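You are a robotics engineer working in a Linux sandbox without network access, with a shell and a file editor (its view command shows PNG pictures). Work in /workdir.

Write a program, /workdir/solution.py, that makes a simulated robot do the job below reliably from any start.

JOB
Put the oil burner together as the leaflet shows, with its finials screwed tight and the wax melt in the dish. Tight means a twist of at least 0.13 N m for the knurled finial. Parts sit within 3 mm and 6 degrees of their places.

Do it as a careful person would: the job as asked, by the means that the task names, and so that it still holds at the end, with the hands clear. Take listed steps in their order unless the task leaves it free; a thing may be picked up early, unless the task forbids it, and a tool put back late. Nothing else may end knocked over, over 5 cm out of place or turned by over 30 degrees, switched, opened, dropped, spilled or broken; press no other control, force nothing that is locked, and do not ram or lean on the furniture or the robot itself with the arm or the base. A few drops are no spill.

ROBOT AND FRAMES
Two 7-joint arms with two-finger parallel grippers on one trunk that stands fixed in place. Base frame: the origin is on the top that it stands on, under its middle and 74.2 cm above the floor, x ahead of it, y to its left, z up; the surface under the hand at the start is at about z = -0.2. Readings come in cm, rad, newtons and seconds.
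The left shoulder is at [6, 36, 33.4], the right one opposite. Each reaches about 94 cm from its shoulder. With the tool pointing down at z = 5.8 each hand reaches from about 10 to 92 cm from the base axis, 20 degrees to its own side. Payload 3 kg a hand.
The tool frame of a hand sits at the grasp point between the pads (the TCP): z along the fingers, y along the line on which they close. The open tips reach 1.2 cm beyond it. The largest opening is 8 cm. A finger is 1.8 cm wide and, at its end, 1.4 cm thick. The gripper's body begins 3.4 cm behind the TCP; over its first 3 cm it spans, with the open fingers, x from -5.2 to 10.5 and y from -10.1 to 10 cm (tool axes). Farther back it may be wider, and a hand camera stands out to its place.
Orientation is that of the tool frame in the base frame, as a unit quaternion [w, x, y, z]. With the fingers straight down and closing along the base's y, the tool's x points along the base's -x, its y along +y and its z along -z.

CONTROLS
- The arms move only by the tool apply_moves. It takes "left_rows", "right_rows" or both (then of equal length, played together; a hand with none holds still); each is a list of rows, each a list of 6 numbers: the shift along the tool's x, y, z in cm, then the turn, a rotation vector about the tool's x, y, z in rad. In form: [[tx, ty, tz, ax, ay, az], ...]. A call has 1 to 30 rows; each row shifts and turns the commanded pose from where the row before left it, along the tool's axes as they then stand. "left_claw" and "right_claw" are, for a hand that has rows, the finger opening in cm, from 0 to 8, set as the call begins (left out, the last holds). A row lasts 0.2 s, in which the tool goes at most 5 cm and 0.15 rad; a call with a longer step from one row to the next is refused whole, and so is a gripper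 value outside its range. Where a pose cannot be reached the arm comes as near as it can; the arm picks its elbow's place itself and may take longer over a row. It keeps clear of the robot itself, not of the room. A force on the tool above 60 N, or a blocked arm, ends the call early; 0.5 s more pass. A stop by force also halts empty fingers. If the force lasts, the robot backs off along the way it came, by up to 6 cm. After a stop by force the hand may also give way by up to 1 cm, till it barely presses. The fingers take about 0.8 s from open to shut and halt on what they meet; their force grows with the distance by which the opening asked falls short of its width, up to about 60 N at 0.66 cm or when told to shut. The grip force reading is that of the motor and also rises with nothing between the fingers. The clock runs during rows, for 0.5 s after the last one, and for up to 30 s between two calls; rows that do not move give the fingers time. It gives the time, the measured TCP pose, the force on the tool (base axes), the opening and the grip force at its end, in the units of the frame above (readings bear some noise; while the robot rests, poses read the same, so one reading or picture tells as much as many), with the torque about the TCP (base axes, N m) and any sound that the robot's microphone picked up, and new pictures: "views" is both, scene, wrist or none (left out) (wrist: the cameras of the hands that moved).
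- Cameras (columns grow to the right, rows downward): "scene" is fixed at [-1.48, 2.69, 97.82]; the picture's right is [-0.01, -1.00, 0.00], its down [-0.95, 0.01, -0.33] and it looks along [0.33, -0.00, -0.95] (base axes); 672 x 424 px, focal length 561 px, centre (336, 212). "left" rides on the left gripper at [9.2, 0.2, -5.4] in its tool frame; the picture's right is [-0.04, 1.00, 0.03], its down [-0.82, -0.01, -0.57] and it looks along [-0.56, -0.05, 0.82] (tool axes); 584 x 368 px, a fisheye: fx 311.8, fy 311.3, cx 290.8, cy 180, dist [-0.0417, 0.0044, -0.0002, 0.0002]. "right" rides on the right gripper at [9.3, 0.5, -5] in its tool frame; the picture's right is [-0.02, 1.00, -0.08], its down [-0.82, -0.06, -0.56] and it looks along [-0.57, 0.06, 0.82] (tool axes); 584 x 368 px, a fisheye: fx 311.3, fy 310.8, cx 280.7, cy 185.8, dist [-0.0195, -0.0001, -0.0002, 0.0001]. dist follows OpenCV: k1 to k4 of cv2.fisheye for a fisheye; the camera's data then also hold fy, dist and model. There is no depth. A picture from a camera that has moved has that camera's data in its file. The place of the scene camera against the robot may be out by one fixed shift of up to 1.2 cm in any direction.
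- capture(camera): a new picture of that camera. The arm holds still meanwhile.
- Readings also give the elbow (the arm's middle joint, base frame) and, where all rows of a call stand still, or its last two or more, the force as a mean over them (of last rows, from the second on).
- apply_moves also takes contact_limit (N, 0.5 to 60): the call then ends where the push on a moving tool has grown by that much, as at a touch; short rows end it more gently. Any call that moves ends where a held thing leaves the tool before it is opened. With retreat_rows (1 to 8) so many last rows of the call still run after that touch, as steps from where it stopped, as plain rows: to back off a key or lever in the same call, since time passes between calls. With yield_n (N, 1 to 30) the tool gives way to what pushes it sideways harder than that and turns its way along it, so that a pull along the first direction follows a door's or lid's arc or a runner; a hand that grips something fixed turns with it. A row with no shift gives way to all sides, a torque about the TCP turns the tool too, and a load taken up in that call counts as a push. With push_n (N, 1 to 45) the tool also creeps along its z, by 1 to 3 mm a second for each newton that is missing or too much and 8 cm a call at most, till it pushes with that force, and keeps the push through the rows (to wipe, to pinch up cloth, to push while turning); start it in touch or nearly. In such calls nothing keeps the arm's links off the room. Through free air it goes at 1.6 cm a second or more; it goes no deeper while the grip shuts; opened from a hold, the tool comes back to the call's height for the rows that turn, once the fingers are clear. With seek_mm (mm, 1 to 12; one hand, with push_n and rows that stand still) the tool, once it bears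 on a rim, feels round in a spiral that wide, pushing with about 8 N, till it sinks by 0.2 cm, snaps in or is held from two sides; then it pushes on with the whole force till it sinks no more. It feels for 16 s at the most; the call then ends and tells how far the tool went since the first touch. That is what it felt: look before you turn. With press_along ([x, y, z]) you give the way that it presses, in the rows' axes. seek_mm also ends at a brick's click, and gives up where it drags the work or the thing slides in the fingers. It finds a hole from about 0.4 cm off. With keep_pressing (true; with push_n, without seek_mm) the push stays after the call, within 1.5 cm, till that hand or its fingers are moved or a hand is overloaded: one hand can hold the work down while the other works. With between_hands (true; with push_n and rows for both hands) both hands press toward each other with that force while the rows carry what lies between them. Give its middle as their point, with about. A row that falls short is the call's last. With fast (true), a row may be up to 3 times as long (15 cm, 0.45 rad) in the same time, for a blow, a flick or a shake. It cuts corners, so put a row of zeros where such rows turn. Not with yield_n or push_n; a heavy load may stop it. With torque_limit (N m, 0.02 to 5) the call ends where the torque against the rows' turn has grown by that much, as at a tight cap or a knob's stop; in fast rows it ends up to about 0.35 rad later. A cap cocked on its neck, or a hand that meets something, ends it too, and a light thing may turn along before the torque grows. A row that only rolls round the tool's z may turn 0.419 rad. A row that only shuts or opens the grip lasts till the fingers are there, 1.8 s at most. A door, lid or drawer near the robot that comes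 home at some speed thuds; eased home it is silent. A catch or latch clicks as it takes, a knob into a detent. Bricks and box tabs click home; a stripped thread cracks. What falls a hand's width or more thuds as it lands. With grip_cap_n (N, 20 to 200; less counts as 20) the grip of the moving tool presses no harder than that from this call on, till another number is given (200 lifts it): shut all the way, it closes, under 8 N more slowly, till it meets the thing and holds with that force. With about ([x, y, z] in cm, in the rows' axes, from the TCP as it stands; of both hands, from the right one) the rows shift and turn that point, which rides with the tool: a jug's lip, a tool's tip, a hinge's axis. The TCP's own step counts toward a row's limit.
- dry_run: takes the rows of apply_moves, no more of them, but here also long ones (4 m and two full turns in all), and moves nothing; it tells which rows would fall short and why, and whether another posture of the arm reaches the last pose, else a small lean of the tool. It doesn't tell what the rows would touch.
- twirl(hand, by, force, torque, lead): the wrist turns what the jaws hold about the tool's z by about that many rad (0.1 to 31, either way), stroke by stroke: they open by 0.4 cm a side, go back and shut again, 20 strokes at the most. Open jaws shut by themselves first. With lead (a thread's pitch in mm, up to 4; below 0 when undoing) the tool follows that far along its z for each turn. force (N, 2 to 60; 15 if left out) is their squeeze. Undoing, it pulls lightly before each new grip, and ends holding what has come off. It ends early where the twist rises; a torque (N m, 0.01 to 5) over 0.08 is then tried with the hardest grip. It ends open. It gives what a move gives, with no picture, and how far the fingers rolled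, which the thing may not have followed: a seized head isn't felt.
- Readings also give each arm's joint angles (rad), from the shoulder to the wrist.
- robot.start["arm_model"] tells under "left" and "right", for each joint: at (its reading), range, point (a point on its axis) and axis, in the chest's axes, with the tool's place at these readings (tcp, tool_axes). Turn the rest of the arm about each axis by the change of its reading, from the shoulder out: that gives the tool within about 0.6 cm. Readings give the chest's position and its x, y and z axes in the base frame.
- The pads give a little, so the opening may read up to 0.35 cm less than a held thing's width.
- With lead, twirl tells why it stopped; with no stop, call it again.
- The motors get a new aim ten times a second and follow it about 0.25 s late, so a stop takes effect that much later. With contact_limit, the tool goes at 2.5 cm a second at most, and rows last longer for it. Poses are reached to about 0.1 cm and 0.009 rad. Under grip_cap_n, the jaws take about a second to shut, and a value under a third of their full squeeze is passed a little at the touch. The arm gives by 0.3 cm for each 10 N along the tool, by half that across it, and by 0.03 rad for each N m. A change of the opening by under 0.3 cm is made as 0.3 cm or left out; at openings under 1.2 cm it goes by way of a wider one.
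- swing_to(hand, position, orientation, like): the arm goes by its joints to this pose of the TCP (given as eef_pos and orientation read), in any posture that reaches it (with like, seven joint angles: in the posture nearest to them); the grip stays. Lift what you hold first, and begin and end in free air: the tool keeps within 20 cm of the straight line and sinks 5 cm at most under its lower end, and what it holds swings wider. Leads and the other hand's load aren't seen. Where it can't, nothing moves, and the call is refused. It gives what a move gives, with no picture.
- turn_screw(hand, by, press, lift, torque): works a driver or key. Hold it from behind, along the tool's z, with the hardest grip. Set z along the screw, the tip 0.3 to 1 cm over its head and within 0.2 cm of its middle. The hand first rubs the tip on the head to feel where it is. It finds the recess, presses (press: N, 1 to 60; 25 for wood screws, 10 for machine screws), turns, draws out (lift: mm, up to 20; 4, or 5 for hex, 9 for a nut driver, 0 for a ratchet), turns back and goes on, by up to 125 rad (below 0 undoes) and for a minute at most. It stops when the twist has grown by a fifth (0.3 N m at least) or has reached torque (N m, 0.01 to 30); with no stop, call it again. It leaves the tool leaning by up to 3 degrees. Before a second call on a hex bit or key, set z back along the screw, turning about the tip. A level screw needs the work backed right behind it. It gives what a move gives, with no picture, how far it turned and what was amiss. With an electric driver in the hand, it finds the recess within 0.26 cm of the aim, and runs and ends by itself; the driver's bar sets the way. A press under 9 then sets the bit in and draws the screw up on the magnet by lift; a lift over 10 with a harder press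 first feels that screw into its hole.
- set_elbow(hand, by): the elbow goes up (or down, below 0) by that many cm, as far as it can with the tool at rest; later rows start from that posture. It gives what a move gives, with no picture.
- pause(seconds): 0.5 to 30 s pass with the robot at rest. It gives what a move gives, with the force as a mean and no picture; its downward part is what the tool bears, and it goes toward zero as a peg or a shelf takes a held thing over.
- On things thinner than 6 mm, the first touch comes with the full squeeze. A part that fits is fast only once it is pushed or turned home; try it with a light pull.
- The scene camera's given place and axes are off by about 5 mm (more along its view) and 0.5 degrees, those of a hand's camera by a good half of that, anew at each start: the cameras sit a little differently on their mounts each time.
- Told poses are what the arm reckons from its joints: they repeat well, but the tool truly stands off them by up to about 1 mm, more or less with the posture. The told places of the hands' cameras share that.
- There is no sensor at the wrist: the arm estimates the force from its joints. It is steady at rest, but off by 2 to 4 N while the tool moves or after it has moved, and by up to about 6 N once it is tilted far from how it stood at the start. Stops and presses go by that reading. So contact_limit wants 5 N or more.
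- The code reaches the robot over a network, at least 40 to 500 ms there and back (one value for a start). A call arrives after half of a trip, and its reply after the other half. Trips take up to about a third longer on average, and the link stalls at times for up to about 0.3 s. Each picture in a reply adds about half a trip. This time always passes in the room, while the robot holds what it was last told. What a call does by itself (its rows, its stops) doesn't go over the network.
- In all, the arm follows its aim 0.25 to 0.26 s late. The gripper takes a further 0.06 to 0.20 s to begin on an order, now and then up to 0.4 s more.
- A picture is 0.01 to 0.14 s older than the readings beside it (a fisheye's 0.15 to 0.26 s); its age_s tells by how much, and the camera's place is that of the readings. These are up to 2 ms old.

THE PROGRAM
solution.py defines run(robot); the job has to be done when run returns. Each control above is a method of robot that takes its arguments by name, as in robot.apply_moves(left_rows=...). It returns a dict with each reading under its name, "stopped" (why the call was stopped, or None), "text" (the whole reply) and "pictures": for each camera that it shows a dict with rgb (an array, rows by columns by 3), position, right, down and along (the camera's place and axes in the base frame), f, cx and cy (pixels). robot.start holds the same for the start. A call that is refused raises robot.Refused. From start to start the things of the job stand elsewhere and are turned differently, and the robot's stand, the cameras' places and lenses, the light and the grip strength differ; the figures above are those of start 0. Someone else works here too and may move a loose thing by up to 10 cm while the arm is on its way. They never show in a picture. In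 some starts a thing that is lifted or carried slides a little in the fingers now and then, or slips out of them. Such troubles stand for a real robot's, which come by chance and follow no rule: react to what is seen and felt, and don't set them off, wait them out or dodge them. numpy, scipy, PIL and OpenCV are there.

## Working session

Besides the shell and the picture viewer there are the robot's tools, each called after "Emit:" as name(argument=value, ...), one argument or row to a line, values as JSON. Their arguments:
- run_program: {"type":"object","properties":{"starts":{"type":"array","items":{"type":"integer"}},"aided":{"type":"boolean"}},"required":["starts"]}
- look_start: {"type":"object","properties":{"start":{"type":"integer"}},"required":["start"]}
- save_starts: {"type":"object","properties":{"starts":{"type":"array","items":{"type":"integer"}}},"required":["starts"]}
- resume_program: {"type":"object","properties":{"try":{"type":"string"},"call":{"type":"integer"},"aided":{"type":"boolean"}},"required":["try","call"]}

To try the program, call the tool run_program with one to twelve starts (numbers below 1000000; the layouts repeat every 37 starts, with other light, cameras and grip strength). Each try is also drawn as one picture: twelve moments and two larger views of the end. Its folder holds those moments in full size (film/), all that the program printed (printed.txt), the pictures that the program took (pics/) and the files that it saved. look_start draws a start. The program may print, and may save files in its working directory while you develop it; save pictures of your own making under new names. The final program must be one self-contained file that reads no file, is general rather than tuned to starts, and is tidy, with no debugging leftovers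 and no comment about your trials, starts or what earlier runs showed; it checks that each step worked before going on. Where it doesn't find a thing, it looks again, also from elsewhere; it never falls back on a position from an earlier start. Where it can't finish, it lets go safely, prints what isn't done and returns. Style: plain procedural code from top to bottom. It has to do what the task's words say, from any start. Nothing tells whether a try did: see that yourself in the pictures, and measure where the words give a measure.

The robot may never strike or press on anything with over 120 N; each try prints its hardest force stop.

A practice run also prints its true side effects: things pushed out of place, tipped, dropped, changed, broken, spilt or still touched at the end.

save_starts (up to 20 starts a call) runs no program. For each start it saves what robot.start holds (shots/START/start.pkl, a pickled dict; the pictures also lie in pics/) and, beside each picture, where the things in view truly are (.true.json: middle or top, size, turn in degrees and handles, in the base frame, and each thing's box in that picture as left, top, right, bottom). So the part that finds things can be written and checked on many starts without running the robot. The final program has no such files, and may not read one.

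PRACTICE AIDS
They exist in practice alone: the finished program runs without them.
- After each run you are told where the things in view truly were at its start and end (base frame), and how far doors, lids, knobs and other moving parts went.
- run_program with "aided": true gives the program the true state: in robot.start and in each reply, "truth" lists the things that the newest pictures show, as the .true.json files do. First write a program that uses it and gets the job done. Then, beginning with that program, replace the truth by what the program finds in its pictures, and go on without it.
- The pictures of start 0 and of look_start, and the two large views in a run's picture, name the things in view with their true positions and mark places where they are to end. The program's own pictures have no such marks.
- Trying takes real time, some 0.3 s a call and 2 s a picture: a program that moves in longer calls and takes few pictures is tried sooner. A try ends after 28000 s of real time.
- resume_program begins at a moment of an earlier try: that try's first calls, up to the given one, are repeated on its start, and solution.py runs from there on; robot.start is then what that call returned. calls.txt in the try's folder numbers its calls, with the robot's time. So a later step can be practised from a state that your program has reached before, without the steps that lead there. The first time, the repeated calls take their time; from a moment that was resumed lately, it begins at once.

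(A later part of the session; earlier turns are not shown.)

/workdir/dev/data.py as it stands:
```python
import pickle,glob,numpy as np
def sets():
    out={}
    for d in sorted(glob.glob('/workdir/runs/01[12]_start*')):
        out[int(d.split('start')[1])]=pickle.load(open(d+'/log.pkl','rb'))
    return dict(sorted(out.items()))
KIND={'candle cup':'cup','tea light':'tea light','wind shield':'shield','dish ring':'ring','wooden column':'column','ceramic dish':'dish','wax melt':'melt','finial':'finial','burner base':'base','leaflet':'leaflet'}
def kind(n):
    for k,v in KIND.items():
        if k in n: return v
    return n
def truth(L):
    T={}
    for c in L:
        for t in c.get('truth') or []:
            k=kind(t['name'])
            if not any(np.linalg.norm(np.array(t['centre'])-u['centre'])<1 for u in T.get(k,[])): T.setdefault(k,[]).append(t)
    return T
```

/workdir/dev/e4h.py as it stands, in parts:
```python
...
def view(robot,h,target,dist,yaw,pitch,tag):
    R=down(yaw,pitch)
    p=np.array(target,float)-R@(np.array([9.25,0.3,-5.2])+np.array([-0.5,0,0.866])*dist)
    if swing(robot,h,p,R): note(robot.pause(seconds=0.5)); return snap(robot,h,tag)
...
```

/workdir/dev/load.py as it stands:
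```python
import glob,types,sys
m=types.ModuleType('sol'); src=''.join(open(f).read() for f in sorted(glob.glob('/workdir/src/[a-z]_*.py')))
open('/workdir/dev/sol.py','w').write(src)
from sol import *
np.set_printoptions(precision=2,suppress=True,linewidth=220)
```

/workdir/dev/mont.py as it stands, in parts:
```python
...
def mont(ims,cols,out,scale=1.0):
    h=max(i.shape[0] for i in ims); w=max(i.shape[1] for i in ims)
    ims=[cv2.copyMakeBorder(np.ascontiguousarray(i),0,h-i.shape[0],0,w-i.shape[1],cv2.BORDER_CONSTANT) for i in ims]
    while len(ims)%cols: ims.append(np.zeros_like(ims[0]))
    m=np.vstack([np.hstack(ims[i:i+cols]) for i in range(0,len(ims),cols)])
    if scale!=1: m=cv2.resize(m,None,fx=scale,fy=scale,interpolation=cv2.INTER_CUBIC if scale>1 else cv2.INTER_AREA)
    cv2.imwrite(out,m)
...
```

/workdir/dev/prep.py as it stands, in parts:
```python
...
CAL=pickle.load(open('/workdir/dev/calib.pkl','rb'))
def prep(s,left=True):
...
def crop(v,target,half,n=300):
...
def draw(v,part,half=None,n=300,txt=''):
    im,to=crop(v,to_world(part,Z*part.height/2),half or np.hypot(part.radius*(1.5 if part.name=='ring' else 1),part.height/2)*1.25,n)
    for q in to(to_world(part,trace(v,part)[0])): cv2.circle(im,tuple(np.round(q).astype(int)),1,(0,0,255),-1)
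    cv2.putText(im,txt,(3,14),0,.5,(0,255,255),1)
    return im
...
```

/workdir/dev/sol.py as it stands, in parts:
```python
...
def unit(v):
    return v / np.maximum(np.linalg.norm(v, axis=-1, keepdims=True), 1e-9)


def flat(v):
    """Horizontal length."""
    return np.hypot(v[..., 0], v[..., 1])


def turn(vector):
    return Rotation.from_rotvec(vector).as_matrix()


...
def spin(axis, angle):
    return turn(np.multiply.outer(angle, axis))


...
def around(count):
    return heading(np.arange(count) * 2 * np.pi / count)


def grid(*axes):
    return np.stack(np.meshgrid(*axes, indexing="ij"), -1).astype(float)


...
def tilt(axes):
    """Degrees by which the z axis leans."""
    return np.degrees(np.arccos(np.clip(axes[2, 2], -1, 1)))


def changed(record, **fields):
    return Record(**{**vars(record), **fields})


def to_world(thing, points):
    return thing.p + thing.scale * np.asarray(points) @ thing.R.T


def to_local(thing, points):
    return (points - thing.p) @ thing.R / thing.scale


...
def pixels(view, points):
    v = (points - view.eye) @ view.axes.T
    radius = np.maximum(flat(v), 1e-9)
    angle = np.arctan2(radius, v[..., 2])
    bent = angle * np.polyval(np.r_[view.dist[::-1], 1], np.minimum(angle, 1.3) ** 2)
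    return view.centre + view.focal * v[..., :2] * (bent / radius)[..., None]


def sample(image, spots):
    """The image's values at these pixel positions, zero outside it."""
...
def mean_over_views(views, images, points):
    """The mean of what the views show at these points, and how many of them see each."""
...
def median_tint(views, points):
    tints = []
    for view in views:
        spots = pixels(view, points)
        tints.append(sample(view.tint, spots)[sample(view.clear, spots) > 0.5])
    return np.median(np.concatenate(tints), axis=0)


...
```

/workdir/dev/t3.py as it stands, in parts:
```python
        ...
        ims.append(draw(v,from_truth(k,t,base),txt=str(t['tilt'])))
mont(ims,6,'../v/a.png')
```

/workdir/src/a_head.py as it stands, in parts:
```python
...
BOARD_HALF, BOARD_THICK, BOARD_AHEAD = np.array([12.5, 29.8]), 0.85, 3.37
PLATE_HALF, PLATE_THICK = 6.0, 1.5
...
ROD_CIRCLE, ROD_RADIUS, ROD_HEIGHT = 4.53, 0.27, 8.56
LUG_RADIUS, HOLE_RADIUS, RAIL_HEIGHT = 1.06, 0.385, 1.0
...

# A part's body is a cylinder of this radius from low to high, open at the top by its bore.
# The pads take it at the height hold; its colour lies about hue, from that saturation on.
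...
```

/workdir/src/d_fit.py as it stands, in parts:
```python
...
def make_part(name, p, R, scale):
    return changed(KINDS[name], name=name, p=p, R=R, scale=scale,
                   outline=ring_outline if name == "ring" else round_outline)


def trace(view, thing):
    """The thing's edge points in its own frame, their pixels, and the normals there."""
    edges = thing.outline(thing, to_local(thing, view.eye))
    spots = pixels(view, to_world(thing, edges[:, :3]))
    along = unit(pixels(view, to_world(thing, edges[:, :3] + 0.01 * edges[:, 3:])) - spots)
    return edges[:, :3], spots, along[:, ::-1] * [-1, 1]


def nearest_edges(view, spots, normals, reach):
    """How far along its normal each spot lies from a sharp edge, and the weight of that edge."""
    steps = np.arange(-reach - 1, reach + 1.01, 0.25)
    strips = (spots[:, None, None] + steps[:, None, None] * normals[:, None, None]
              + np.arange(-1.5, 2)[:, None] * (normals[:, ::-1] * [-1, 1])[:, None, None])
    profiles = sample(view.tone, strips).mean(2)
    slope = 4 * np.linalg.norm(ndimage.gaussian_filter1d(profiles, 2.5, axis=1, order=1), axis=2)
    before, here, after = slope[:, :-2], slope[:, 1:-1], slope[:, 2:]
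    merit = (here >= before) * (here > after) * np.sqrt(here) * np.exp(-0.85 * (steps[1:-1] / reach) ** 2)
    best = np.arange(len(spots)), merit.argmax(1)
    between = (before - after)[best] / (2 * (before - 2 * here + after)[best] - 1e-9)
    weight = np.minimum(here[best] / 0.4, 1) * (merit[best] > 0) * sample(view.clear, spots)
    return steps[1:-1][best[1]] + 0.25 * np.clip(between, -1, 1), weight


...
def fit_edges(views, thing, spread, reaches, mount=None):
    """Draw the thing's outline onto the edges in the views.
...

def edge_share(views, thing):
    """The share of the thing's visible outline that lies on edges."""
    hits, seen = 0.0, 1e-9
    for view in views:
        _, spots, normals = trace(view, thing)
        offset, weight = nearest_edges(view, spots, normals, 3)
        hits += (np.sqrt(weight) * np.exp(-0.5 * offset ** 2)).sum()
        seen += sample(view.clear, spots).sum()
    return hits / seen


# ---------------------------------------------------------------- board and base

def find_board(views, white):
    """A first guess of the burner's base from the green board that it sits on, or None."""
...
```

```bash
cd /workdir/dev && python3 - <<'E'
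s=open('../src/a_head.py').read()
s=s[:s.index("# A part's body")]+'''# A part's body is a cylinder of this radius from low to high; top and bore are the radii of its upper rim.
# The pads take it at the height hold. Its colour lies about hue, from the saturation vivid on.
FIELDS = "radius top bore low high height hold hue vivid count".split()
KINDS = {name: Record(**dict(zip(FIELDS, values))) for name, values in {
    "cup":       (2.10, 2.09, 1.89, 0.95, 1.70, 1.70, 1.40, -70, 0.50, 1),
    "tea light": (1.78, 1.77, 0.00, 0.00, 1.60, 1.60, 1.50, 14, 0.22, 1),
    "shield":    (2.53, 2.53, 2.27, 0.00, 5.30, 5.30, 4.10, None, 0.20, 1),
    "column":    (0.74, 0.77, 0.32, 0.00, 7.20, 7.20, 5.70, -42, 0.30, 3),
    "ring":      (3.62, 3.62, 2.38, 0.00, 0.40, 0.40, 0.05, -72, 0.45, 1),
    "finial":    (0.98, 0.88, 0.00, 0.00, 1.20, 2.13, 0.90, -70, 0.55, 3),
    "dish":      (2.78, 2.77, 2.47, 0.85, 2.03, 2.03, 1.60, 172, 0.25, 1),
    "melt":      (1.51, 1.39, 0.00, 0.00, 1.77, 1.77, 1.55, 61, 0.35, 1),
}.items()}
'''
open('../src/a_head.py','w').write(s)
E
cat > ../src/e_find.py <<'E'


# ---------------------------------------------------------------- finding parts

def floor_height(job, points, margin=0.0):
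    """The height of the table, the board or the base's plate under these points."""
    local = to_local(job.base, points)[..., :2]
    off_board = (np.abs(local - [BOARD_AHEAD, 0]) > BOARD_HALF + margin).any(-1)
    off_plate = (np.abs(local) > PLATE_HALF + margin).any(-1)
    return job.base.p[2] - job.base.scale * (PLATE_THICK * off_plate + BOARD_THICK * off_board)


def on_floor(job, points):
    return points * [1, 1, 0] + floor_height(job, points)[..., None] * Z


def middle_of(part):
    return to_world(part, part.height / 2 * Z)


def colour_map(job, view, name):
    """How much each pixel looks like this kind of part."""
    kind, tint = KINDS[name], view.tint - job.white
    if kind.hue is None:
        # The glass only warms what lies behind it; across the board's green, table and board read alike.
        warmth = tint @ unit(job.green[::-1] * [-1, 1]) / kind.vivid
        return np.interp(warmth, [-0.5, 1.3, 2, 3], [-0.5, 1.3, 1.3, 0]).astype(np.float32)
    off = np.abs((np.degrees(np.arctan2(tint[..., 1], tint[..., 0])) - kind.hue + 180) % 360 - 180)
    return (np.clip(2 * flat(tint) / kind.vivid - 1, 0, 1) * np.clip((32 - off) / 14, 0, 1)).astype(np.float32)


def outside_by(part, points):
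    """Roughly how far these points lie outside the part's material."""
    local = to_local(part, points)
    sideways = flat(local) - part.radius
    if part.name == "ring":
        lugs = flat(local[..., None, :] - ROD_CIRCLE * around(3)).min(-1) - LUG_RADIUS
        sideways = np.minimum(np.maximum(sideways, part.bore - flat(local)), lugs)
    return np.maximum(sideways, np.abs(local[..., 2] - part.height / 2) - part.height / 2)


def resting_poses(name, scale):
    """The ways in which such a part may rest on a floor, with its middle over the origin."""
    kind = KINDS[name]
    if name == "ring":
        return [make_part(name, RAIL_HEIGHT * Z, R, scale) for R in spin(Z, np.radians(np.arange(0, 120, 10)))]
    poses = [make_part(name, np.zeros(3), np.eye(3), scale)]
    if kind.height > 4:
        poses += [make_part(name, kind.radius * Z - kind.height / 2 * R[:, 2], R, scale)
                  for R in turn(around(24)[:12] * np.pi / 2)]
    return poses


def colour_guesses(job, views, name, corner, far_corner, count):
    """The poses in this area that best match the part's colour, the best first."""
    cell = 0.3
    points = on_floor(job, grid(*[np.arange(a, b, cell) for a, b in zip(corner[:2], far_corner)], 0)[:, :, 0])
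    window = grid(np.arange(-23, 24) * cell, np.arange(-23, 24) * cell, 0)[:, :, 0]
    maps = [colour_map(job, view, name) for view in views]
    poses, slices, scores = resting_poses(name, job.base.scale), {}, []
    for pose in poses:
        shares = (0.2, 0.5, 0.8) if pose.height > 4 else (0.55,) if name in ("finial", "melt") else (0.9,)
        heights = {round(to_world(pose, share * pose.height * Z)[2], 1) for share in shares}
        score = 0.0
        for height in heights:
            if height not in slices:
                colour, seen = mean_over_views(views, maps, points + height * Z)
                slices[height] = colour * np.minimum(seen / min(len(views), 2), 1)
            distance = outside_by(pose, window + height * Z)
            inside, halo = distance < 0, (distance > 0.4) & (distance < 1.2)
            score = score + cv2.filter2D(slices[height], -1, inside / inside.sum() - halo / halo.sum())
        scores.append(score / len(heights))
    best, which = np.max(scores, 0), np.argmax(scores, 0)
    peaks = np.argwhere((best == ndimage.maximum_filter(best, 9)) & (best > 0.1))
    peaks = sorted(map(tuple, peaks), key=lambda at: -best[at])[:count]
    return [changed(poses[which[at]], p=poses[which[at]].p + points[at], colour=best[at]) for at in peaks]


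def best_views(views, point, count):
    """The nearest views that show this point."""
    showing = [view for view in views if sample(view.clear, pixels(view, point[None]))[0] > 0.5]
    return sorted(showing, key=lambda view: np.linalg.norm(view.eye - point))[:count]


def turned_about_middle(part, vector):
    middle = middle_of(part)
    return changed(part, p=middle + turn(vector) @ (part.p - middle), R=turn(vector) @ part.R)


def refine(views, guess, thorough):
    """The part's pose by its edges: as guessed if that fits, else leaning or fallen."""
    views = best_views(views, middle_of(guess), 4)
    is_ring = guess.name == "ring"
    level, _ = fit_edges(views, guess, [0.5, 0.5, 0.5 * is_ring, 0, 0, 0.2, 0], (7, 5, 3, 2, 2))
    fits = [changed(level, edges=edge_share(views, level))]
    leans = [np.zeros(3)]
    if thorough:
        leans += list(around(5) * 0.4)
        if guess.name in ("finial", "melt"):
            leans += [axis * angle for axis in around(8) for angle in (1.0, 1.6, 2.1)]
    for lean in leans:
        free, _ = fit_edges(views, turned_about_middle(guess, lean), [0.6] * 3 + [0.25] * 3 + [0], (7, 5, 3, 2, 2))
        if np.linalg.norm(free.p - level.p) > 0.25 or tilt(level.R.T @ free.R) > 8:
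            fits.append(changed(free, edges=edge_share(views, free) - 0.05))
    return max(fits, key=lambda fit: fit.edges)
E
cat > t5.py <<'E'
from prep import *
import sys
def mkjob(V,base,white):
    job=Record(base=base,white=white)
    job.green=median_tint(V[:4],to_world(base,grid(np.arange(-7,14),np.r_[-27:-9,9:27],-1.5)))-white
    return job
def match(p,T):
    m=middle_of(p); t=min(T[p.name],key=lambda t:np.linalg.norm(m-t['centre'])); return np.linalg.norm(m-t['centre']),t
if __name__=='__main__':
  st={k:([],[]) for k in KINDS}
  for s in CAL:
    V,base,white,T=prep(s); job=mkjob(V,base,white); S=[v for v in V if v.tag in('survey','base')]; t0=time.time()
    for k,K in KINDS.items():
        F=[refine(S,g,False) for g in colour_guesses(job,S,k,[3,-56],[60,50],K.count+3)]; n=0
        for f in F:
            d,t=match(f,T); ok=d<(1.5 if k=='ring' else .8); n+=ok
            st[k][not ok].append((round(float(f.colour),2),round(float(f.edges),2),s)+(() if ok else (tuple(np.round(f.p[:2]-base.p[:2]).astype(int).tolist()),)))
        if n!=K.count: print('MISS',s,k,n,[(middle_of(f),f.colour,f.edges) for f in F[:K.count]],[t['centre'] for t in T[k]])
  print(time.time()-t0)
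  for k,(a,b) in st.items():
    print(k,'\n  true',sorted(a,key=lambda x:x[0]*x[1])[:6],'\n  false',sorted(b,key=lambda x:-x[0]*x[1])[:6])
E
time python3 t5.py
```

```text
MISS 0 ring 0 [] [[36.6, 24.3, 1.8]]
MISS 1 ring 0 [] [[34.9, 10.4, 1.0]]
MISS 2 column 2 [(array([24.25, 14.87,  3.96]), np.float32(0.5787489), np.float64(0.8185832759083126)), (array([26.15, 25.09,  3.96]), np.float32(0.5550637), np.float64(0.8484414495024115)), (array([24.33, 17.65,  0.98]), np.float32(0.4359704), np.float64(0.4788164093223192))] [[24.2, 14.9, 4.0], [25.0, 19.0, 4.0], [26.1, 25.0, 4.0]]
MISS 4 shield 0 [(array([24.56, 23.42,  3.33]), np.float32(0.49923378), np.float64(0.36478568834344643))] [[35.5, -29.6, 2.6]]
MISS 4 ring 0 [] [[34.4, 26.5, 2.0]]
MISS 8 shield 0 [(array([ 39.46, -56.62,   2.1 ]), np.float32(0.58348346), np.float64(0.45141414233056626))] [[30.1, -31.9, 2.3]]
MISS 16 shield 0 [(array([51.34, 50.55,  2.57]), np.float32(0.6384495), np.float64(0.3236571115096125))] [[42.2, -21.5, 3.4]]
MISS 16 ring 0 [] [[36.9, 10.1, 1.9]]
MISS 17 column 1 [(array([24.17, 27.33,  4.15]), np.float32(0.562624), np.float64(0.8657754686638048)), (array([32.89, 36.84,  1.42]), np.float32(0.5320511), np.float64(0.49785846502316555)), (array([36.21, 37.32,  1.42]), np.float32(0.513538), np.float64(0.4736356894106161))] [[24.2, 27.3, 4.2], [23.3, 33.7, 4.2], [22.1, 36.8, 4.2]]
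MISS 18 shield 0 [(array([ 32.62, -47.68,   2.31]), np.float32(0.4722042), np.float64(0.49832884735064026))] [[39.8, -11.2, 3.3]]
MISS 18 ring 0 [] [[36.3, 23.8, 1.8]]
MISS 21 column 2 [(array([26.56, 10.38,  3.96]), np.float32(0.52088904), np.float64(0.9070908925136684)), (array([27.57, 17.24,  3.96]), np.float32(0.41223252), np.float64(0.7887182708554066)), (array([28.13, 19.04,  1.16]), np.float32(0.37998557), np.float64(0.4353370165426784))] [[26.6, 10.4, 4.0], [27.7, 17.2, 4.0], [28.5, 19.8, 4.0]]
MISS 21 ring 0 [] [[39.2, 15.2, 1.6]]
MISS 24 ring 0 [] [[34.1, 17.7, 1.4]]
MISS 30 shield 0 [(array([24.71, 16.38,  2.52]), np.float32(0.42876384), np.float64(0.42347054690141783))] [[16.9, -25.2, 2.2]]
MISS 30 column 2 [(array([22.37, 24.87,  3.53]), np.float32(0.48342705), np.float64(0.8136563513226356)), (array([23.93, 14.53,  3.53]), np.float32(0.47576222), np.float64(0.7831079283624478)), (array([24.37, 17.16,  0.75]), np.float32(0.4353572), np.float64(0.46016986979993607))] [[23.8, 14.5, 3.6], [25.0, 17.5, 3.6], [22.3, 24.8, 3.6]]
MISS 30 ring 0 [] [[36.0, 19.3, 1.2]]
MISS 56 shield 0 [(array([20.87, 49.29,  1.64]), np.float32(0.583531), np.float64(0.3150529436681163))] [[43.4, 1.7, 2.8]]
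2.418886184692383
cup 
  true [(0.72, 0.7, 4), (0.71, 0.71, 13), (0.92, 0.58, 10), (0.92, 0.66, 2), (0.95, 0.66, 30), (0.89, 0.71, 52)] 
  false [(0.56, 0.49, 1, (11, 21)), (0.56, 0.48, 1, (5, 19)), (0.56, 0.46, 18, (10, 16)), (0.58, 0.44, 21, (8, 19)), (0.58, 0.44, 33, (7, 19)), (0.5, 0.51, 0, (10, 22))]
tea light 
  true [(0.65, 0.73, 2), (0.69, 0.77, 21), (0.75, 0.75, 17), (0.76, 0.76, 24), (0.93, 0.69, 30), (0.88, 0.76, 33)] 
  false [(0.26, 0.45, 52, (-18, 58)), (0.18, 0.4, 18, (14, -61)), (0.13, 0.42, 52, (-15, 57)), (0.1, 0.46, 17, (31, 30)), (0.1, 0.42, 16, (26, 2)), (0.1, 0.39, 17, (13, -66))]
shield 
  true [(0.33, 0.38, 21), (0.36, 0.43, 17), (0.47, 0.36, 24), (0.37, 0.46, 13), (0.48, 0.37, 1), (0.42, 0.48, 0)] 
  false [(0.58, 0.52, 10, (14, -61)), (0.6, 0.48, 0, (26, -59)), (0.58, 0.48, 10, (32, -60)), (0.58, 0.45, 8, (10, -61)), (0.45, 0.53, 16, (24, -49)), (0.47, 0.5, 18, (4, -49))]
column 
  true [(0.45, 0.69, 52), (0.41, 0.79, 21), (0.4, 0.82, 56), (0.41, 0.81, 52), (0.47, 0.77, 33), (0.48, 0.78, 30)] 
  false [(0.45, 0.62, 16, (29, 59)), (0.48, 0.56, 56, (16, 17)), (0.53, 0.5, 17, (3, 19)), (0.49, 0.51, 17, (2, 17)), (0.39, 0.64, 4, (28, -59)), (0.48, 0.51, 17, (4, 23))]
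ring 
  true [(0.79, 0.77, 13), (0.89, 0.7, 52), (0.83, 0.76, 10), (0.82, 0.77, 2), (0.9, 0.71, 56), (0.8, 0.81, 8)] 
  false [(0.23, 0.43, 33, (8, 23)), (0.23, 0.43, 56, (7, 24)), (0.21, 0.47, 8, (11, 23)), (0.22, 0.44, 56, (14, 16)), (0.23, 0.41, 10, (-9, 6)), (0.2, 0.47, 2, (7, 24))]
finial 
  true [(0.63, 0.74, 16), (0.76, 0.74, 52), (0.81, 0.71, 4), (0.83, 0.71, 18), (0.67, 0.89, 24), (0.88, 0.68, 16)] 
  false [(0.61, 0.68, 1, (4, 19)), (0.64, 0.61, 16, (6, 19)), (0.66, 0.59, 18, (11, 15)), (0.62, 0.61, 1, (11, 22)), (0.66, 0.55, 10, (5, 16)), (0.66, 0.55, 16, (14, 22))]
dish 
  true [(0.57, 0.72, 24), (0.56, 0.77, 30), (0.62, 0.76, 17), (0.65, 0.73, 33), (0.79, 0.63, 56), (0.87, 0.6, 10)] 
  false [(0.4, 0.55, 1, (25, -43)), (0.37, 0.45, 30, (12, -25)), (0.34, 0.46, 16, (24, -48)), (0.41, 0.38, 10, (-6, 10)), (0.29, 0.53, 21, (11, 46)), (0.31, 0.47, 4, (9, 42))]
melt 
  true [(0.82, 0.85, 30), (0.83, 0.85, 18), (0.86, 0.84, 0), (0.83, 0.88, 4), (0.89, 0.85, 21), (0.93, 0.82, 13)] 
  false [(0.37, 0.44, 8, (18, -47)), (0.36, 0.41, 8, (19, -44)), (0.3, 0.44, 8, (27, -44)), (0.18, 0.51, 21, (27, -10)), (0.15, 0.55, 17, (26, -8)), (0.17, 0.47, 4, (33, -8))]/workdir/dev/sol.py:421: RuntimeWarning: invalid value encountered in divide
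  score = score + cv2.filter2D(slices[height], -1, inside / inside.sum() - halo / halo.sum())

real	0m39.983s
user	0m39.904s
sys	0m0.256s
```

```bash
cd /workdir/dev && cat > ed.py <<'E'
def rep(f,a,b,n=1):
    p='/workdir/src/'+f; s=open(p).read(); assert s.count(a)>=1,(f,a); assert n!=1 or s.count(a)==1,('many',f,a); open(p,'w').write(s.replace(a,b))
def fn(f,name,new):
    import re
    p='/workdir/src/'+f; s=open(p).read(); a=s.index('def '+name+'('); m=re.search(r'\n\n\n(?=\S)',s[a:]); b=a+m.start() if m else len(s.rstrip('\n'))
    s=s[:a]+new.strip('\n')+s[b:] if new.strip() else s[:a].rstrip('\n')+s[b:]
    open(p,'w').write(s)
E
python3 - <<'E'
from ed import *
fn('d_fit.py','edge_share','''
def edge_share(views, thing):
    """The share of the thing's visible outline that lies along edges, however faint."""
    hits, seen = 0.0, 1e-9
    for view in views:
        _, spots, normals = trace(view, thing)
        offset, _ = nearest_edges(view, spots, normals, 3)
        patches = sample(view.tone, strips(spots + offset[:, None] * normals, normals, np.arange(-1.5, 2)))
        across, along = [((patches.mean(axis).transpose(0, 2, 1) @ [-1, -1, 1, 1]) ** 2).sum(1) for axis in (2, 1)]
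        clear = sample(view.clear, spots)
        hits += (clear * np.exp(-0.3 * offset ** 2) * (across - along) / (across + along + 0.2)).sum()
        seen += clear.sum()
    return hits / seen
''')
rep('d_fit.py','''    strips = (spots[:, None, None] + steps[:, None, None] * normals[:, None, None]
              + np.arange(-1.5, 2)[:, None] * (normals[:, ::-1] * [-1, 1])[:, None, None])
    profiles = sample(view.tone, strips).mean(2)
''','''    profiles = sample(view.tone, strips(spots, normals, steps)).mean(2)
''')
rep('d_fit.py','def nearest_edges','''def strips(spots, normals, steps):
    """For each spot a strip of pixels, four wide, at these steps along its normal."""
    return (spots[:, None, None] + steps[:, None, None] * normals[:, None, None]
            + np.arange(-1.5, 2)[:, None] * (normals[:, ::-1] * [-1, 1])[:, None, None])


def nearest_edges''')
rep('e_find.py','''        return np.interp(warmth, [-0.5, 1.3, 2, 3], [-0.5, 1.3, 1.3, 0]).astype(np.float32)
''','''        return (np.clip(warmth, -0.5, 1.3) * (cv2.dilate(warmth, np.ones((5, 5))) < 2.3)).astype(np.float32)
''')
fn('e_find.py','resting_poses','''
def resting_poses(name, scale, fallen):
    """The ways in which such a part may rest on a floor, with its middle over the origin."""
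    kind = KINDS[name]
    if name == "ring":
        foot = (0 if fallen else RAIL_HEIGHT) * Z
        return [make_part(name, foot, R, scale) for R in spin(Z, np.radians(np.arange(0, 120, 10)))]
    if fallen and kind.height > 4:
        return [make_part(name, kind.radius * Z - kind.height / 2 * R[:, 2], R, scale)
                for R in turn(around(24)[:12] * np.pi / 2)]
    return [make_part(name, np.zeros(3), np.eye(3), scale)]
''')
rep('e_find.py','far_corner, count):','far_corner, count, fallen=False):')
rep('e_find.py','resting_poses(name, job.base.scale)','resting_poses(name, job.base.scale, fallen)')
rep('e_find.py','[2], 1) for share','[2], 2) for share')
rep('e_find.py','''            score = score + cv2.filter2D(slices[height], -1, inside / inside.sum() - halo / halo.sum())
        scores.append(score / len(heights))
''','''            sides = [halo & (window @ side > 0) for side in around(4)]
            score = score + np.array([cv2.filter2D(slices[height], -1, inside / inside.sum() - side / side.sum())
                                      for side in sides])
        scores.append(score.min(0) / len(heights))
''')
E
sed -i 's/K.count+3/K.count+5/' t5.py; time python3 t5.py
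```

```text
MISS 8 shield 0 [(array([ 29.54, -55.46,   2.22]), np.float32(0.3541182), np.float64(0.05540386149801389))] [[30.1, -31.9, 2.3]]
MISS 13 shield 0 [(array([ 28.14, -55.82,   1.87]), np.float32(0.25633326), np.float64(0.05004865231179256))] [[42.7, -15.2, 2.8]]
3.1955199241638184
cup 
  true [(0.69, 0.7, 13), (0.7, 0.71, 4), (0.89, 0.57, 10), (0.91, 0.65, 2), (0.94, 0.66, 30), (0.89, 0.7, 56)] 
  false [(0.32, 0.3, 2, (-7, -27)), (0.28, 0.34, 30, (21, -25)), (0.4, 0.22, 18, (11, 22)), (0.51, 0.17, 24, (9, 18)), (0.36, 0.23, 4, (-11, -26)), (0.33, 0.23, 1, (5, 19))]
tea light 
  true [(0.65, 0.65, 2), (0.68, 0.71, 21), (0.74, 0.66, 17), (0.75, 0.73, 24), (0.92, 0.66, 30), (0.91, 0.72, 4)] 
  false [(0.16, 0.28, 52, (-18, 58)), (0.16, 0.24, 18, (14, -61)), (0.11, 0.08, 18, (-18, -60)), (0.11, 0.05, 18, (-18, -61))]
shield 
  true [(0.31, 0.26, 30), (0.27, 0.44, 2), (0.26, 0.54, 0), (0.27, 0.6, 21), (0.26, 0.63, 4), (0.32, 0.61, 18)] 
  false [(0.25, 0.36, 18, (4, -52)), (0.31, 0.24, 8, (-16, -15)), (0.3, 0.22, 16, (26, -47)), (0.27, 0.24, 0, (25, -61)), (0.24, 0.27, 1, (-4, -4)), (0.4, 0.14, 10, (35, -59))]
column 
  true [(0.31, 0.66, 21), (0.34, 0.71, 52), (0.35, 0.7, 17), (0.42, 0.59, 52), (0.38, 0.67, 17), (0.35, 0.73, 30)] 
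  false [(0.33, 0.32, 8, (16, -61)), (0.21, 0.41, 4, (20, -64)), (0.23, 0.36, 10, (19, -60)), (0.27, 0.27, 16, (11, -32)), (0.21, 0.33, 0, (19, -61)), (0.36, 0.18, 16, (18, -2))]
ring 
  true [(0.75, 0.71, 0), (0.84, 0.65, 18), (0.77, 0.71, 13), (0.83, 0.67, 21), (0.87, 0.64, 56), (0.81, 0.72, 24)] 
  false [(0.36, 0.18, 0, (-6, 44)), (0.15, 0.31, 1, (0, 0)), (0.2, 0.19, 56, (11, -9)), (0.15, 0.22, 24, (8, -35)), (0.14, 0.22, 8, (0, -1)), (0.17, 0.18, 2, (6, -34))]
finial 
  true [(0.63, 0.67, 16), (0.8, 0.6, 18), (0.66, 0.75, 24), (0.79, 0.63, 4), (0.82, 0.62, 4), (0.88, 0.59, 16)] 
  false [(0.42, 0.41, 4, (4, 15)), (0.42, 0.4, 56, (12, 24)), (0.4, 0.4, 8, (-1, 25)), (0.45, 0.31, 52, (13, 16)), (0.38, 0.33, 8, (6, 16)), (0.5, 0.2, 17, (9, 21))]
dish 
  true [(0.52, 0.72, 24), (0.5, 0.75, 30), (0.59, 0.77, 17), (0.76, 0.62, 56), (0.82, 0.58, 10), (0.65, 0.74, 33)] 
  false [(0.28, 0.31, 1, (25, -44)), (0.36, 0.2, 10, (-6, 10)), (0.28, 0.23, 30, (13, -25)), (0.22, 0.23, 30, (1, 23)), (0.19, 0.24, 16, (25, -47)), (0.28, 0.16, 30, (9, 24))]
melt 
  true [(0.75, 0.76, 30), (0.81, 0.72, 18), (0.82, 0.78, 0), (0.79, 0.81, 4), (0.86, 0.81, 21), (0.82, 0.86, 56)] 
  false [(0.16, 0.43, 33, (-4, -24)), (0.18, 0.29, 21, (27, -10)), (0.18, 0.25, 4, (32, -8)), (0.15, 0.28, 17, (26, -8)), (0.11, 0.35, 56, (30, -8)), (0.15, 0.21, 18, (31, -12))]
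real	0m56.054s
user	0m55.991s
sys	0m0.232s
```

```bash
cd /workdir/dev && cat > t6.py <<'E'
from t5 import *
ims=[]
for s in (8,13,30):
    V,base,white,T=prep(s); job=mkjob(V,base,white); S=[v for v in V if v.tag in('survey','base')]
    t=T['shield'][0]; c=np.array(t['centre']); W=best_views(S,c,8); a=[];b=[]
    for v in W:
        a.append(crop(v,c,6,170)[0]); m=colour_map(job,v,'shield'); b.append(crop(changed(v,rgb=np.dstack([np.clip(m*130+70,0,255).astype(np.uint8)]*3)),c,6,170)[0])
    z=[a[0]*0]*(8-len(a)); ims+=a+z+b+z
    print(s,c,[(g.p,g.colour,refine(S,g,False).edges) for g in colour_guesses(job,S,'shield',c-8,c+8,2)],job.green)
mont(ims,8,'../v/a.png')
E
python3 t6.py
```

```text
8 [ 30.1 -31.9   2.3] [(array([ 29.9 , -31.5 ,  -0.43]), np.float32(0.21358185), np.float64(0.6677292165387545)), (array([ 30.2 , -29.4 ,  -0.43]), np.float32(0.11647391), np.float64(0.04956645283327074))] [-0.25 -0.15]
13 [ 42.7 -15.2   2.8] [(array([ 43.7 , -15.7 ,  -0.01]), np.float32(0.19080216), np.float64(0.359244967540549))] [-0.21 -0.13]
30 [ 16.9 -25.2   2.2] [(array([ 18.2 , -24.8 ,  -0.84]), np.float32(0.313009), np.float64(0.25942363854766276)), (array([ 20.  , -17.3 ,  -0.01]), np.float32(0.10232214), np.float64(0.09923827995226815))] [-0.26 -0.09]
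```

View /workdir/v/a.png

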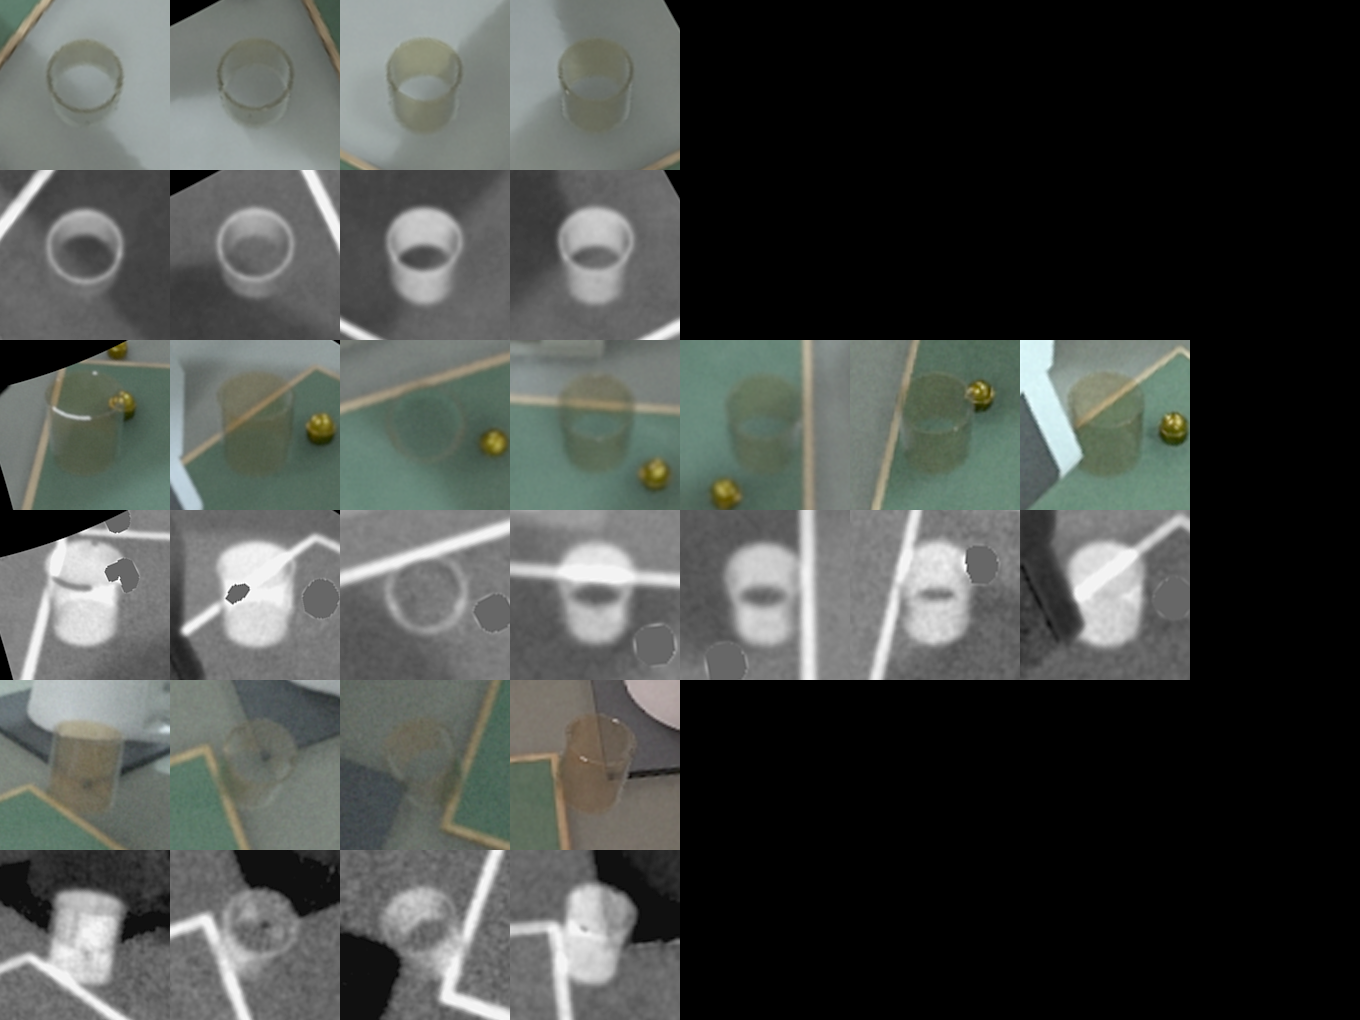

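```bash
cd /workdir/dev && python3 - <<'E'
from ed import *
fn('e_find.py','colour_map','''
def coloured(job, view, name):
    """The view with a map of how much each pixel looks like this kind of part."""
    kind, tint = KINDS[name], view.tint - job.white
    if kind.hue is None:
        # The glass only warms what lies behind it; across the board's green, table and board read alike.
        warmth = tint @ unit(job.green[::-1] * [-1, 1]) / kind.vivid
        colour = np.clip(warmth, -1, 2.5)
    else:
        off = np.abs((np.degrees(np.arctan2(tint[..., 1], tint[..., 0])) - kind.hue + 180) % 360 - 180)
        colour = np.clip(2 * flat(tint) / kind.vivid - 1, 0, 1) * np.clip((32 - off) / 14, 0, 1)
    colour = colour.astype(np.float32)
    tone = np.dstack([view.tone, 2 * colour]) if kind.hue is None else view.tone
    return changed(view, colour=colour, tone=tone)
''')
rep('e_find.py','''    maps = [colour_map(job, view, name) for view in views]
''','''    maps = [view.colour for view in views]
    if name == "shield":
        maps = [np.clip(colour, -0.5, 1) * (cv2.dilate(colour, np.ones((5, 5))) < 2.3) for colour in maps]
''')
rep('e_find.py','''            inside, halo = distance < 0, (distance > 0.4) & (distance < 1.2)
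''','''            inside, halo = distance < 0, (distance > 0.4) & (distance < 1.2)
            if name == "shield":
                inside &= distance > -0.6
''')
rep('e_find.py','''[changed(poses[which[at]], p=poses[which[at]].p + points[at], colour=best[at]) for at in peaks]''','''[changed(poses[which[at]], p=poses[which[at]].p + points[at]) for at in peaks]


def snap_to_colour(views, part, reach):
    """The part shifted to where its colour best fills its silhouette, with that contrast."""
    span = np.linspace(-reach, reach, 2 * int(reach / 0.15) + 1)
    shifts = grid(span, span, 0).reshape(-1, 3)
    total, seen = np.zeros(len(shifts)), 5.0
    for view in views:
        points, spots, normals = trace(view, part)
        beyond = ((spots - spots[:, None]) * normals[:, None]).sum(2)
        way = 1.0 * (beyond.max(1) < 0.7) - (beyond.min(1) > -0.7)
        outward = 2.5 * (way[:, None] * normals)[way != 0]
        spots = pixels(view, to_world(part, points[way != 0]) + shifts[:, None])
        contrast = np.tanh((sample(view.colour, spots - outward) - sample(view.colour, spots + outward)) / 0.4)
        clear = sample(view.clear, spots)
        total, seen = total + (contrast * clear).sum(1), seen + clear.sum(1)
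    score = total / seen
    return changed(part, p=part.p + shifts[score.argmax()], colour=score.max())''')
rep('e_find.py','(best > 0.1)','(best > 0.06)')
fn('e_find.py','refine','''
def rated(views, part):
    part = changed(snap_to_colour(views, part, 0), edges=edge_share(views, part))
    return changed(part, rating=(part.colour + 2 * part.edges) / 3)


def refine(views, guess, thorough):
    """The part's pose by its edges: as guessed if that fits, else leaning or fallen."""
    views = best_views(views, middle_of(guess), 4)
    is_ring = guess.name == "ring"
    level, _ = fit_edges(views, guess, [0.3, 0.3, 0.3 * is_ring, 0, 0, 0.2, 0], (5, 3, 2, 2))
    fits = [rated(views, level)]
    leans = [np.zeros(3)]
    if thorough:
        leans += list(around(6) * min(0.4, 1.2 / guess.height))
        if guess.name in ("finial", "melt"):
            leans += [axis * angle for axis in around(8) for angle in (1.0, 1.6, 2.1)]
    for lean in leans:
        free = snap_to_colour(views, turned_about_middle(level, lean), 0.45)
        free, _ = fit_edges(views, free, [0.5] * 3 + [0.25] * 3 + [0], (7, 5, 3, 2, 2))
        if np.linalg.norm(free.p - level.p) > 0.25 or tilt(level.R.T @ free.R) > 8:
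            fits.append(rated(views, free))
    return max(fits, key=lambda fit: fit.rating + 0.04 * (fit is fits[0]))


def search(job, views, name, corner, far_corner, fallen=False):
    """What looks like this kind of part in this area, the best first."""
    wanted = KINDS[name].count
    guesses = colour_guesses(job, views, name, corner, far_corner, 25 if name == "shield" else wanted + 6, fallen)
    guesses = [snap_to_colour(best_views(views, middle_of(guess), 5), guess, 1.2) for guess in guesses]
    guesses = sorted(guesses, key=lambda guess: -guess.colour)[:wanted + 3]
    found = [refine(views, guess, False) for guess in guesses if guess.colour > 0.2]
    return sorted(found, key=lambda part: -part.rating)
''')
s=open('t5.py').read()
s=s.replace("F=[refine(S,g,False) for g in colour_guesses(job,S,k,[3,-56],[60,50],K.count+5)]","F=search(job,[coloured(job,v,k) for v in S],k,[3,-56],[60,50])").replace("x[0]*x[1]","(x[0]+2*x[1])")
open('t5.py','w').write(s)
E
time python3 t5.py
```

```text
3.5353376865386963
cup 
  true [(0.75, 0.69, 13), (0.9, 0.63, 10), (0.93, 0.65, 2), (0.95, 0.66, 30), (0.93, 0.7, 24), (0.93, 0.7, 56)] 
  false [(0.44, 0.34, 18, (10, 15)), (0.45, 0.32, 17, (4, 16)), (0.41, 0.33, 0, (9, 15)), (0.37, 0.34, 16, (14, 21)), (0.51, 0.27, 30, (6, 22)), (0.44, 0.28, 8, (7, 23))]
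tea light 
  true [(0.5, 0.48, 2), (0.53, 0.65, 30), (0.54, 0.7, 17), (0.5, 0.76, 21), (0.52, 0.78, 18), (0.65, 0.72, 4)] 
  false [(0.16, 0.07, 17, (19, -68))]
shield 
  true [(0.6, 0.45, 30), (0.6, 0.49, 13), (0.67, 0.48, 2), (0.66, 0.62, 21), (0.77, 0.58, 0), (0.65, 0.64, 4)] 
  false [(0.61, 0.38, 18, (4, -52)), (0.45, 0.32, 2, (25, -10)), (0.53, 0.25, 1, (23, -12)), (0.41, 0.28, 52, (24, -16)), (0.45, 0.25, 56, (23, -10)), (0.44, 0.23, 24, (25, -10))]
column 
  true [(0.55, 0.59, 52), (0.46, 0.67, 33), (0.49, 0.66, 21), (0.39, 0.72, 52), (0.42, 0.72, 0), (0.48, 0.69, 17)] 
  false [(0.34, 0.45, 1, (-9, 13)), (0.45, 0.36, 10, (19, -61)), (0.43, 0.36, 56, (16, 11)), (0.48, 0.33, 0, (19, -62)), (0.45, 0.33, 8, (16, -62)), (0.53, 0.28, 16, (12, -33))]
ring 
  true [(0.91, 0.64, 56), (0.87, 0.67, 21), (0.91, 0.66, 52), (0.83, 0.71, 0), (0.92, 0.67, 18), (0.92, 0.68, 33)] 
  false [(0.45, 0.21, 24, (8, -35)), (0.39, 0.19, 24, (7, -30)), (0.41, 0.18, 56, (11, -9)), (0.45, 0.15, 0, (-7, 45)), (0.47, 0.14, 56, (15, -10)), (0.32, 0.21, 0, (-24, -28))]
finial 
  true [(0.85, 0.57, 13), (0.94, 0.6, 18), (0.94, 0.62, 4), (0.84, 0.68, 16), (0.95, 0.63, 4), (0.94, 0.64, 2)] 
  false [(0.63, 0.51, 16, (6, 19)), (0.63, 0.44, 10, (5, 16)), (0.62, 0.4, 16, (14, 22)), (0.63, 0.36, 0, (11, 23)), (0.53, 0.41, 4, (4, 15)), (0.55, 0.39, 33, (11, 15))]
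dish 
  true [(0.8, 0.57, 10), (0.78, 0.62, 56), (0.94, 0.58, 52), (0.94, 0.67, 1), (0.78, 0.75, 30), (0.8, 0.74, 33)] 
  false [(0.46, 0.39, 21, (11, 46)), (0.46, 0.34, 1, (25, -44)), (0.27, 0.32, 33, (25, 43)), (0.35, 0.27, 30, (13, -26)), (0.33, 0.27, 1, (10, 42)), (0.36, 0.25, 4, (9, 42))]
melt 
  true [(0.77, 0.72, 18), (0.96, 0.78, 0), (0.96, 0.81, 4), (0.96, 0.81, 30), (0.95, 0.82, 13), (0.96, 0.82, 2)] 
  false [(0.31, 0.48, 33, (-4, -24)), (0.44, 0.22, 8, (19, -44)), (0.24, 0.16, 8, (27, -44)), (0.26, 0.12, 8, (28, -44))]
real	0m52.167s
user	0m52.101s
sys	0m0.236s
```

```bash
cd /workdir/dev && cat > t7.py <<'E'
from t5 import *
ims=[];R={k:[] for k in KINDS}
for s in CAL:
    V,base,white,T=prep(s,s in(16,1)); job=mkjob(V,base,white); S=[v for v in V if v.tag in('survey','base')]
    for k,K in KINDS.items():
        if len(V)<15 and not any(t['tilt'] for t in T[k]): continue
        C=[coloured(job,v,k) for v in V]
        for t in T[k]:
            c=np.array(t['centre']); t0=time.time(); W=best_views(C,c,2 if len(V)>15 else 4)
            F=[f for f in search(job,W,k,c-4,c+4) if flat(middle_of(f)-c)<2]
            if not F: print('none',s,k); continue
            f=refine(W,F[0],True); d=middle_of(f)-c; R[k].append(f.rating)
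            if t['tilt'] or tilt(f.R)>1 or (flat(d)>.16 and k!='ring' and s!=33):
                print(s,k,t['tilt'],round(tilt(f.R)),d,round(f.colour,2),round(f.edges,2),round(time.time()-t0,1))
                ims+=[draw(v,f,n=220,txt=f"{s} {t['tilt']} {tilt(f.R):.0f}") for v in W[:2]]
for k in R: print(k,np.sort(R[k])[:8])
mont(ims,8,'../v/a.png')
E
time python3 t7.py
```

```text
0 tea light 0 8 [ 0.04  0.21 -0.17] 0.74 0.77 0.1
0 column 0 4 [-0.07  0.22  0.01] 0.9 0.87 0.2
0 ring 0 2 [0.98 0.01 0.07] 0.64 0.7 0.3
0 finial 29 30 [ 0.05 -0.06 -0.07] 0.89 0.77 0.4
0 finial 0 11 [-0.08  0.13  0.15] 0.88 0.75 0.4
2 tea light 26 22 [-0.03 -0.06  0.05] 0.48 0.7 0.2
10 cup 23 21 [-0.01  0.05 -0.27] 0.87 0.72 0.3
10 dish 17 19 [-0.02  0.08 -0.15] 0.91 0.7 0.3
13 finial 0 16 [ 0.07 -0.03  0.03] 0.91 0.77 0.4
13 finial 0 8 [-0.08 -0.08 -0.09] 0.85 0.76 0.5
16 finial 118 115 [-0.09 -0.23 -0.41] 0.94 0.78 0.7
16 finial 90 9 [ 0.18  0.03 -0.35] 0.85 0.71 0.8
16 finial 0 0 [-0.1  -0.17 -0.51] 0.94 0.71 0.8
17 tea light 23 19 [-0.09 -0.03 -0.01] 0.53 0.7 0.2
18 finial 90 90 [ 0.05 -0.05  0.02] 0.9 0.64 0.4
21 tea light 24 21 [-0.01 -0.03 -0.08] 0.53 0.78 0.1
21 column 0 7 [-0.35  0.41 -0.02] 0.77 0.8 0.3
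21 finial 0 10 [-0.04 -0.04  0.04] 0.85 0.78 0.4
24 tea light 17 14 [-0.03 -0.03 -0.03] 0.29 0.86 0.1
24 finial 0 2 [-0.01 -0.13  0.21] 0.83 0.85 0.4
30 shield 11 12 [0.07 0.15 0.02] 0.74 0.54 0.3
30 column 0 3 [-0.04  0.11 -0.12] 0.68 0.74 0.3
30 melt 0 1 [ 0.07 -0.03 -0.01] 0.93 0.84 0.5
33 tea light 0 10 [ 0.36 -0.34 -0.27] 0.75 0.93 0.1
52 column 0 3 [-0.07  0.09 -0.01] 0.77 0.81 0.2
52 column 0 5 [-0.15  0.25 -0.02] 0.86 0.77 0.2
52 finial 0 11 [-0.06 -0.24  0.11] 0.88 0.77 0.5
cup [0.74 0.77 0.79 0.82 0.82 0.82 0.83 0.84]
tea light [0.63 0.63 0.64 0.65 0.67 0.69 0.69 0.7 ]
shield [0.51 0.58 0.61 0.66 0.67 0.69 0.69 0.7 ]
column [0.49 0.6  0.61 0.63 0.66 0.67 0.68 0.69]
ring [0.24 0.33 0.42 0.44 0.46 0.68 0.77 0.79]
finial [0.69 0.72 0.73 0.76 0.76 0.77 0.77 0.77]
dish [0.64 0.73 0.74 0.76 0.76 0.77 0.82 0.83]
melt [0.84 0.87 0.88 0.88 0.88 0.88 0.9  0.91]
real	0m46.474s
user	0m46.442s
sys	0m0.228s
```

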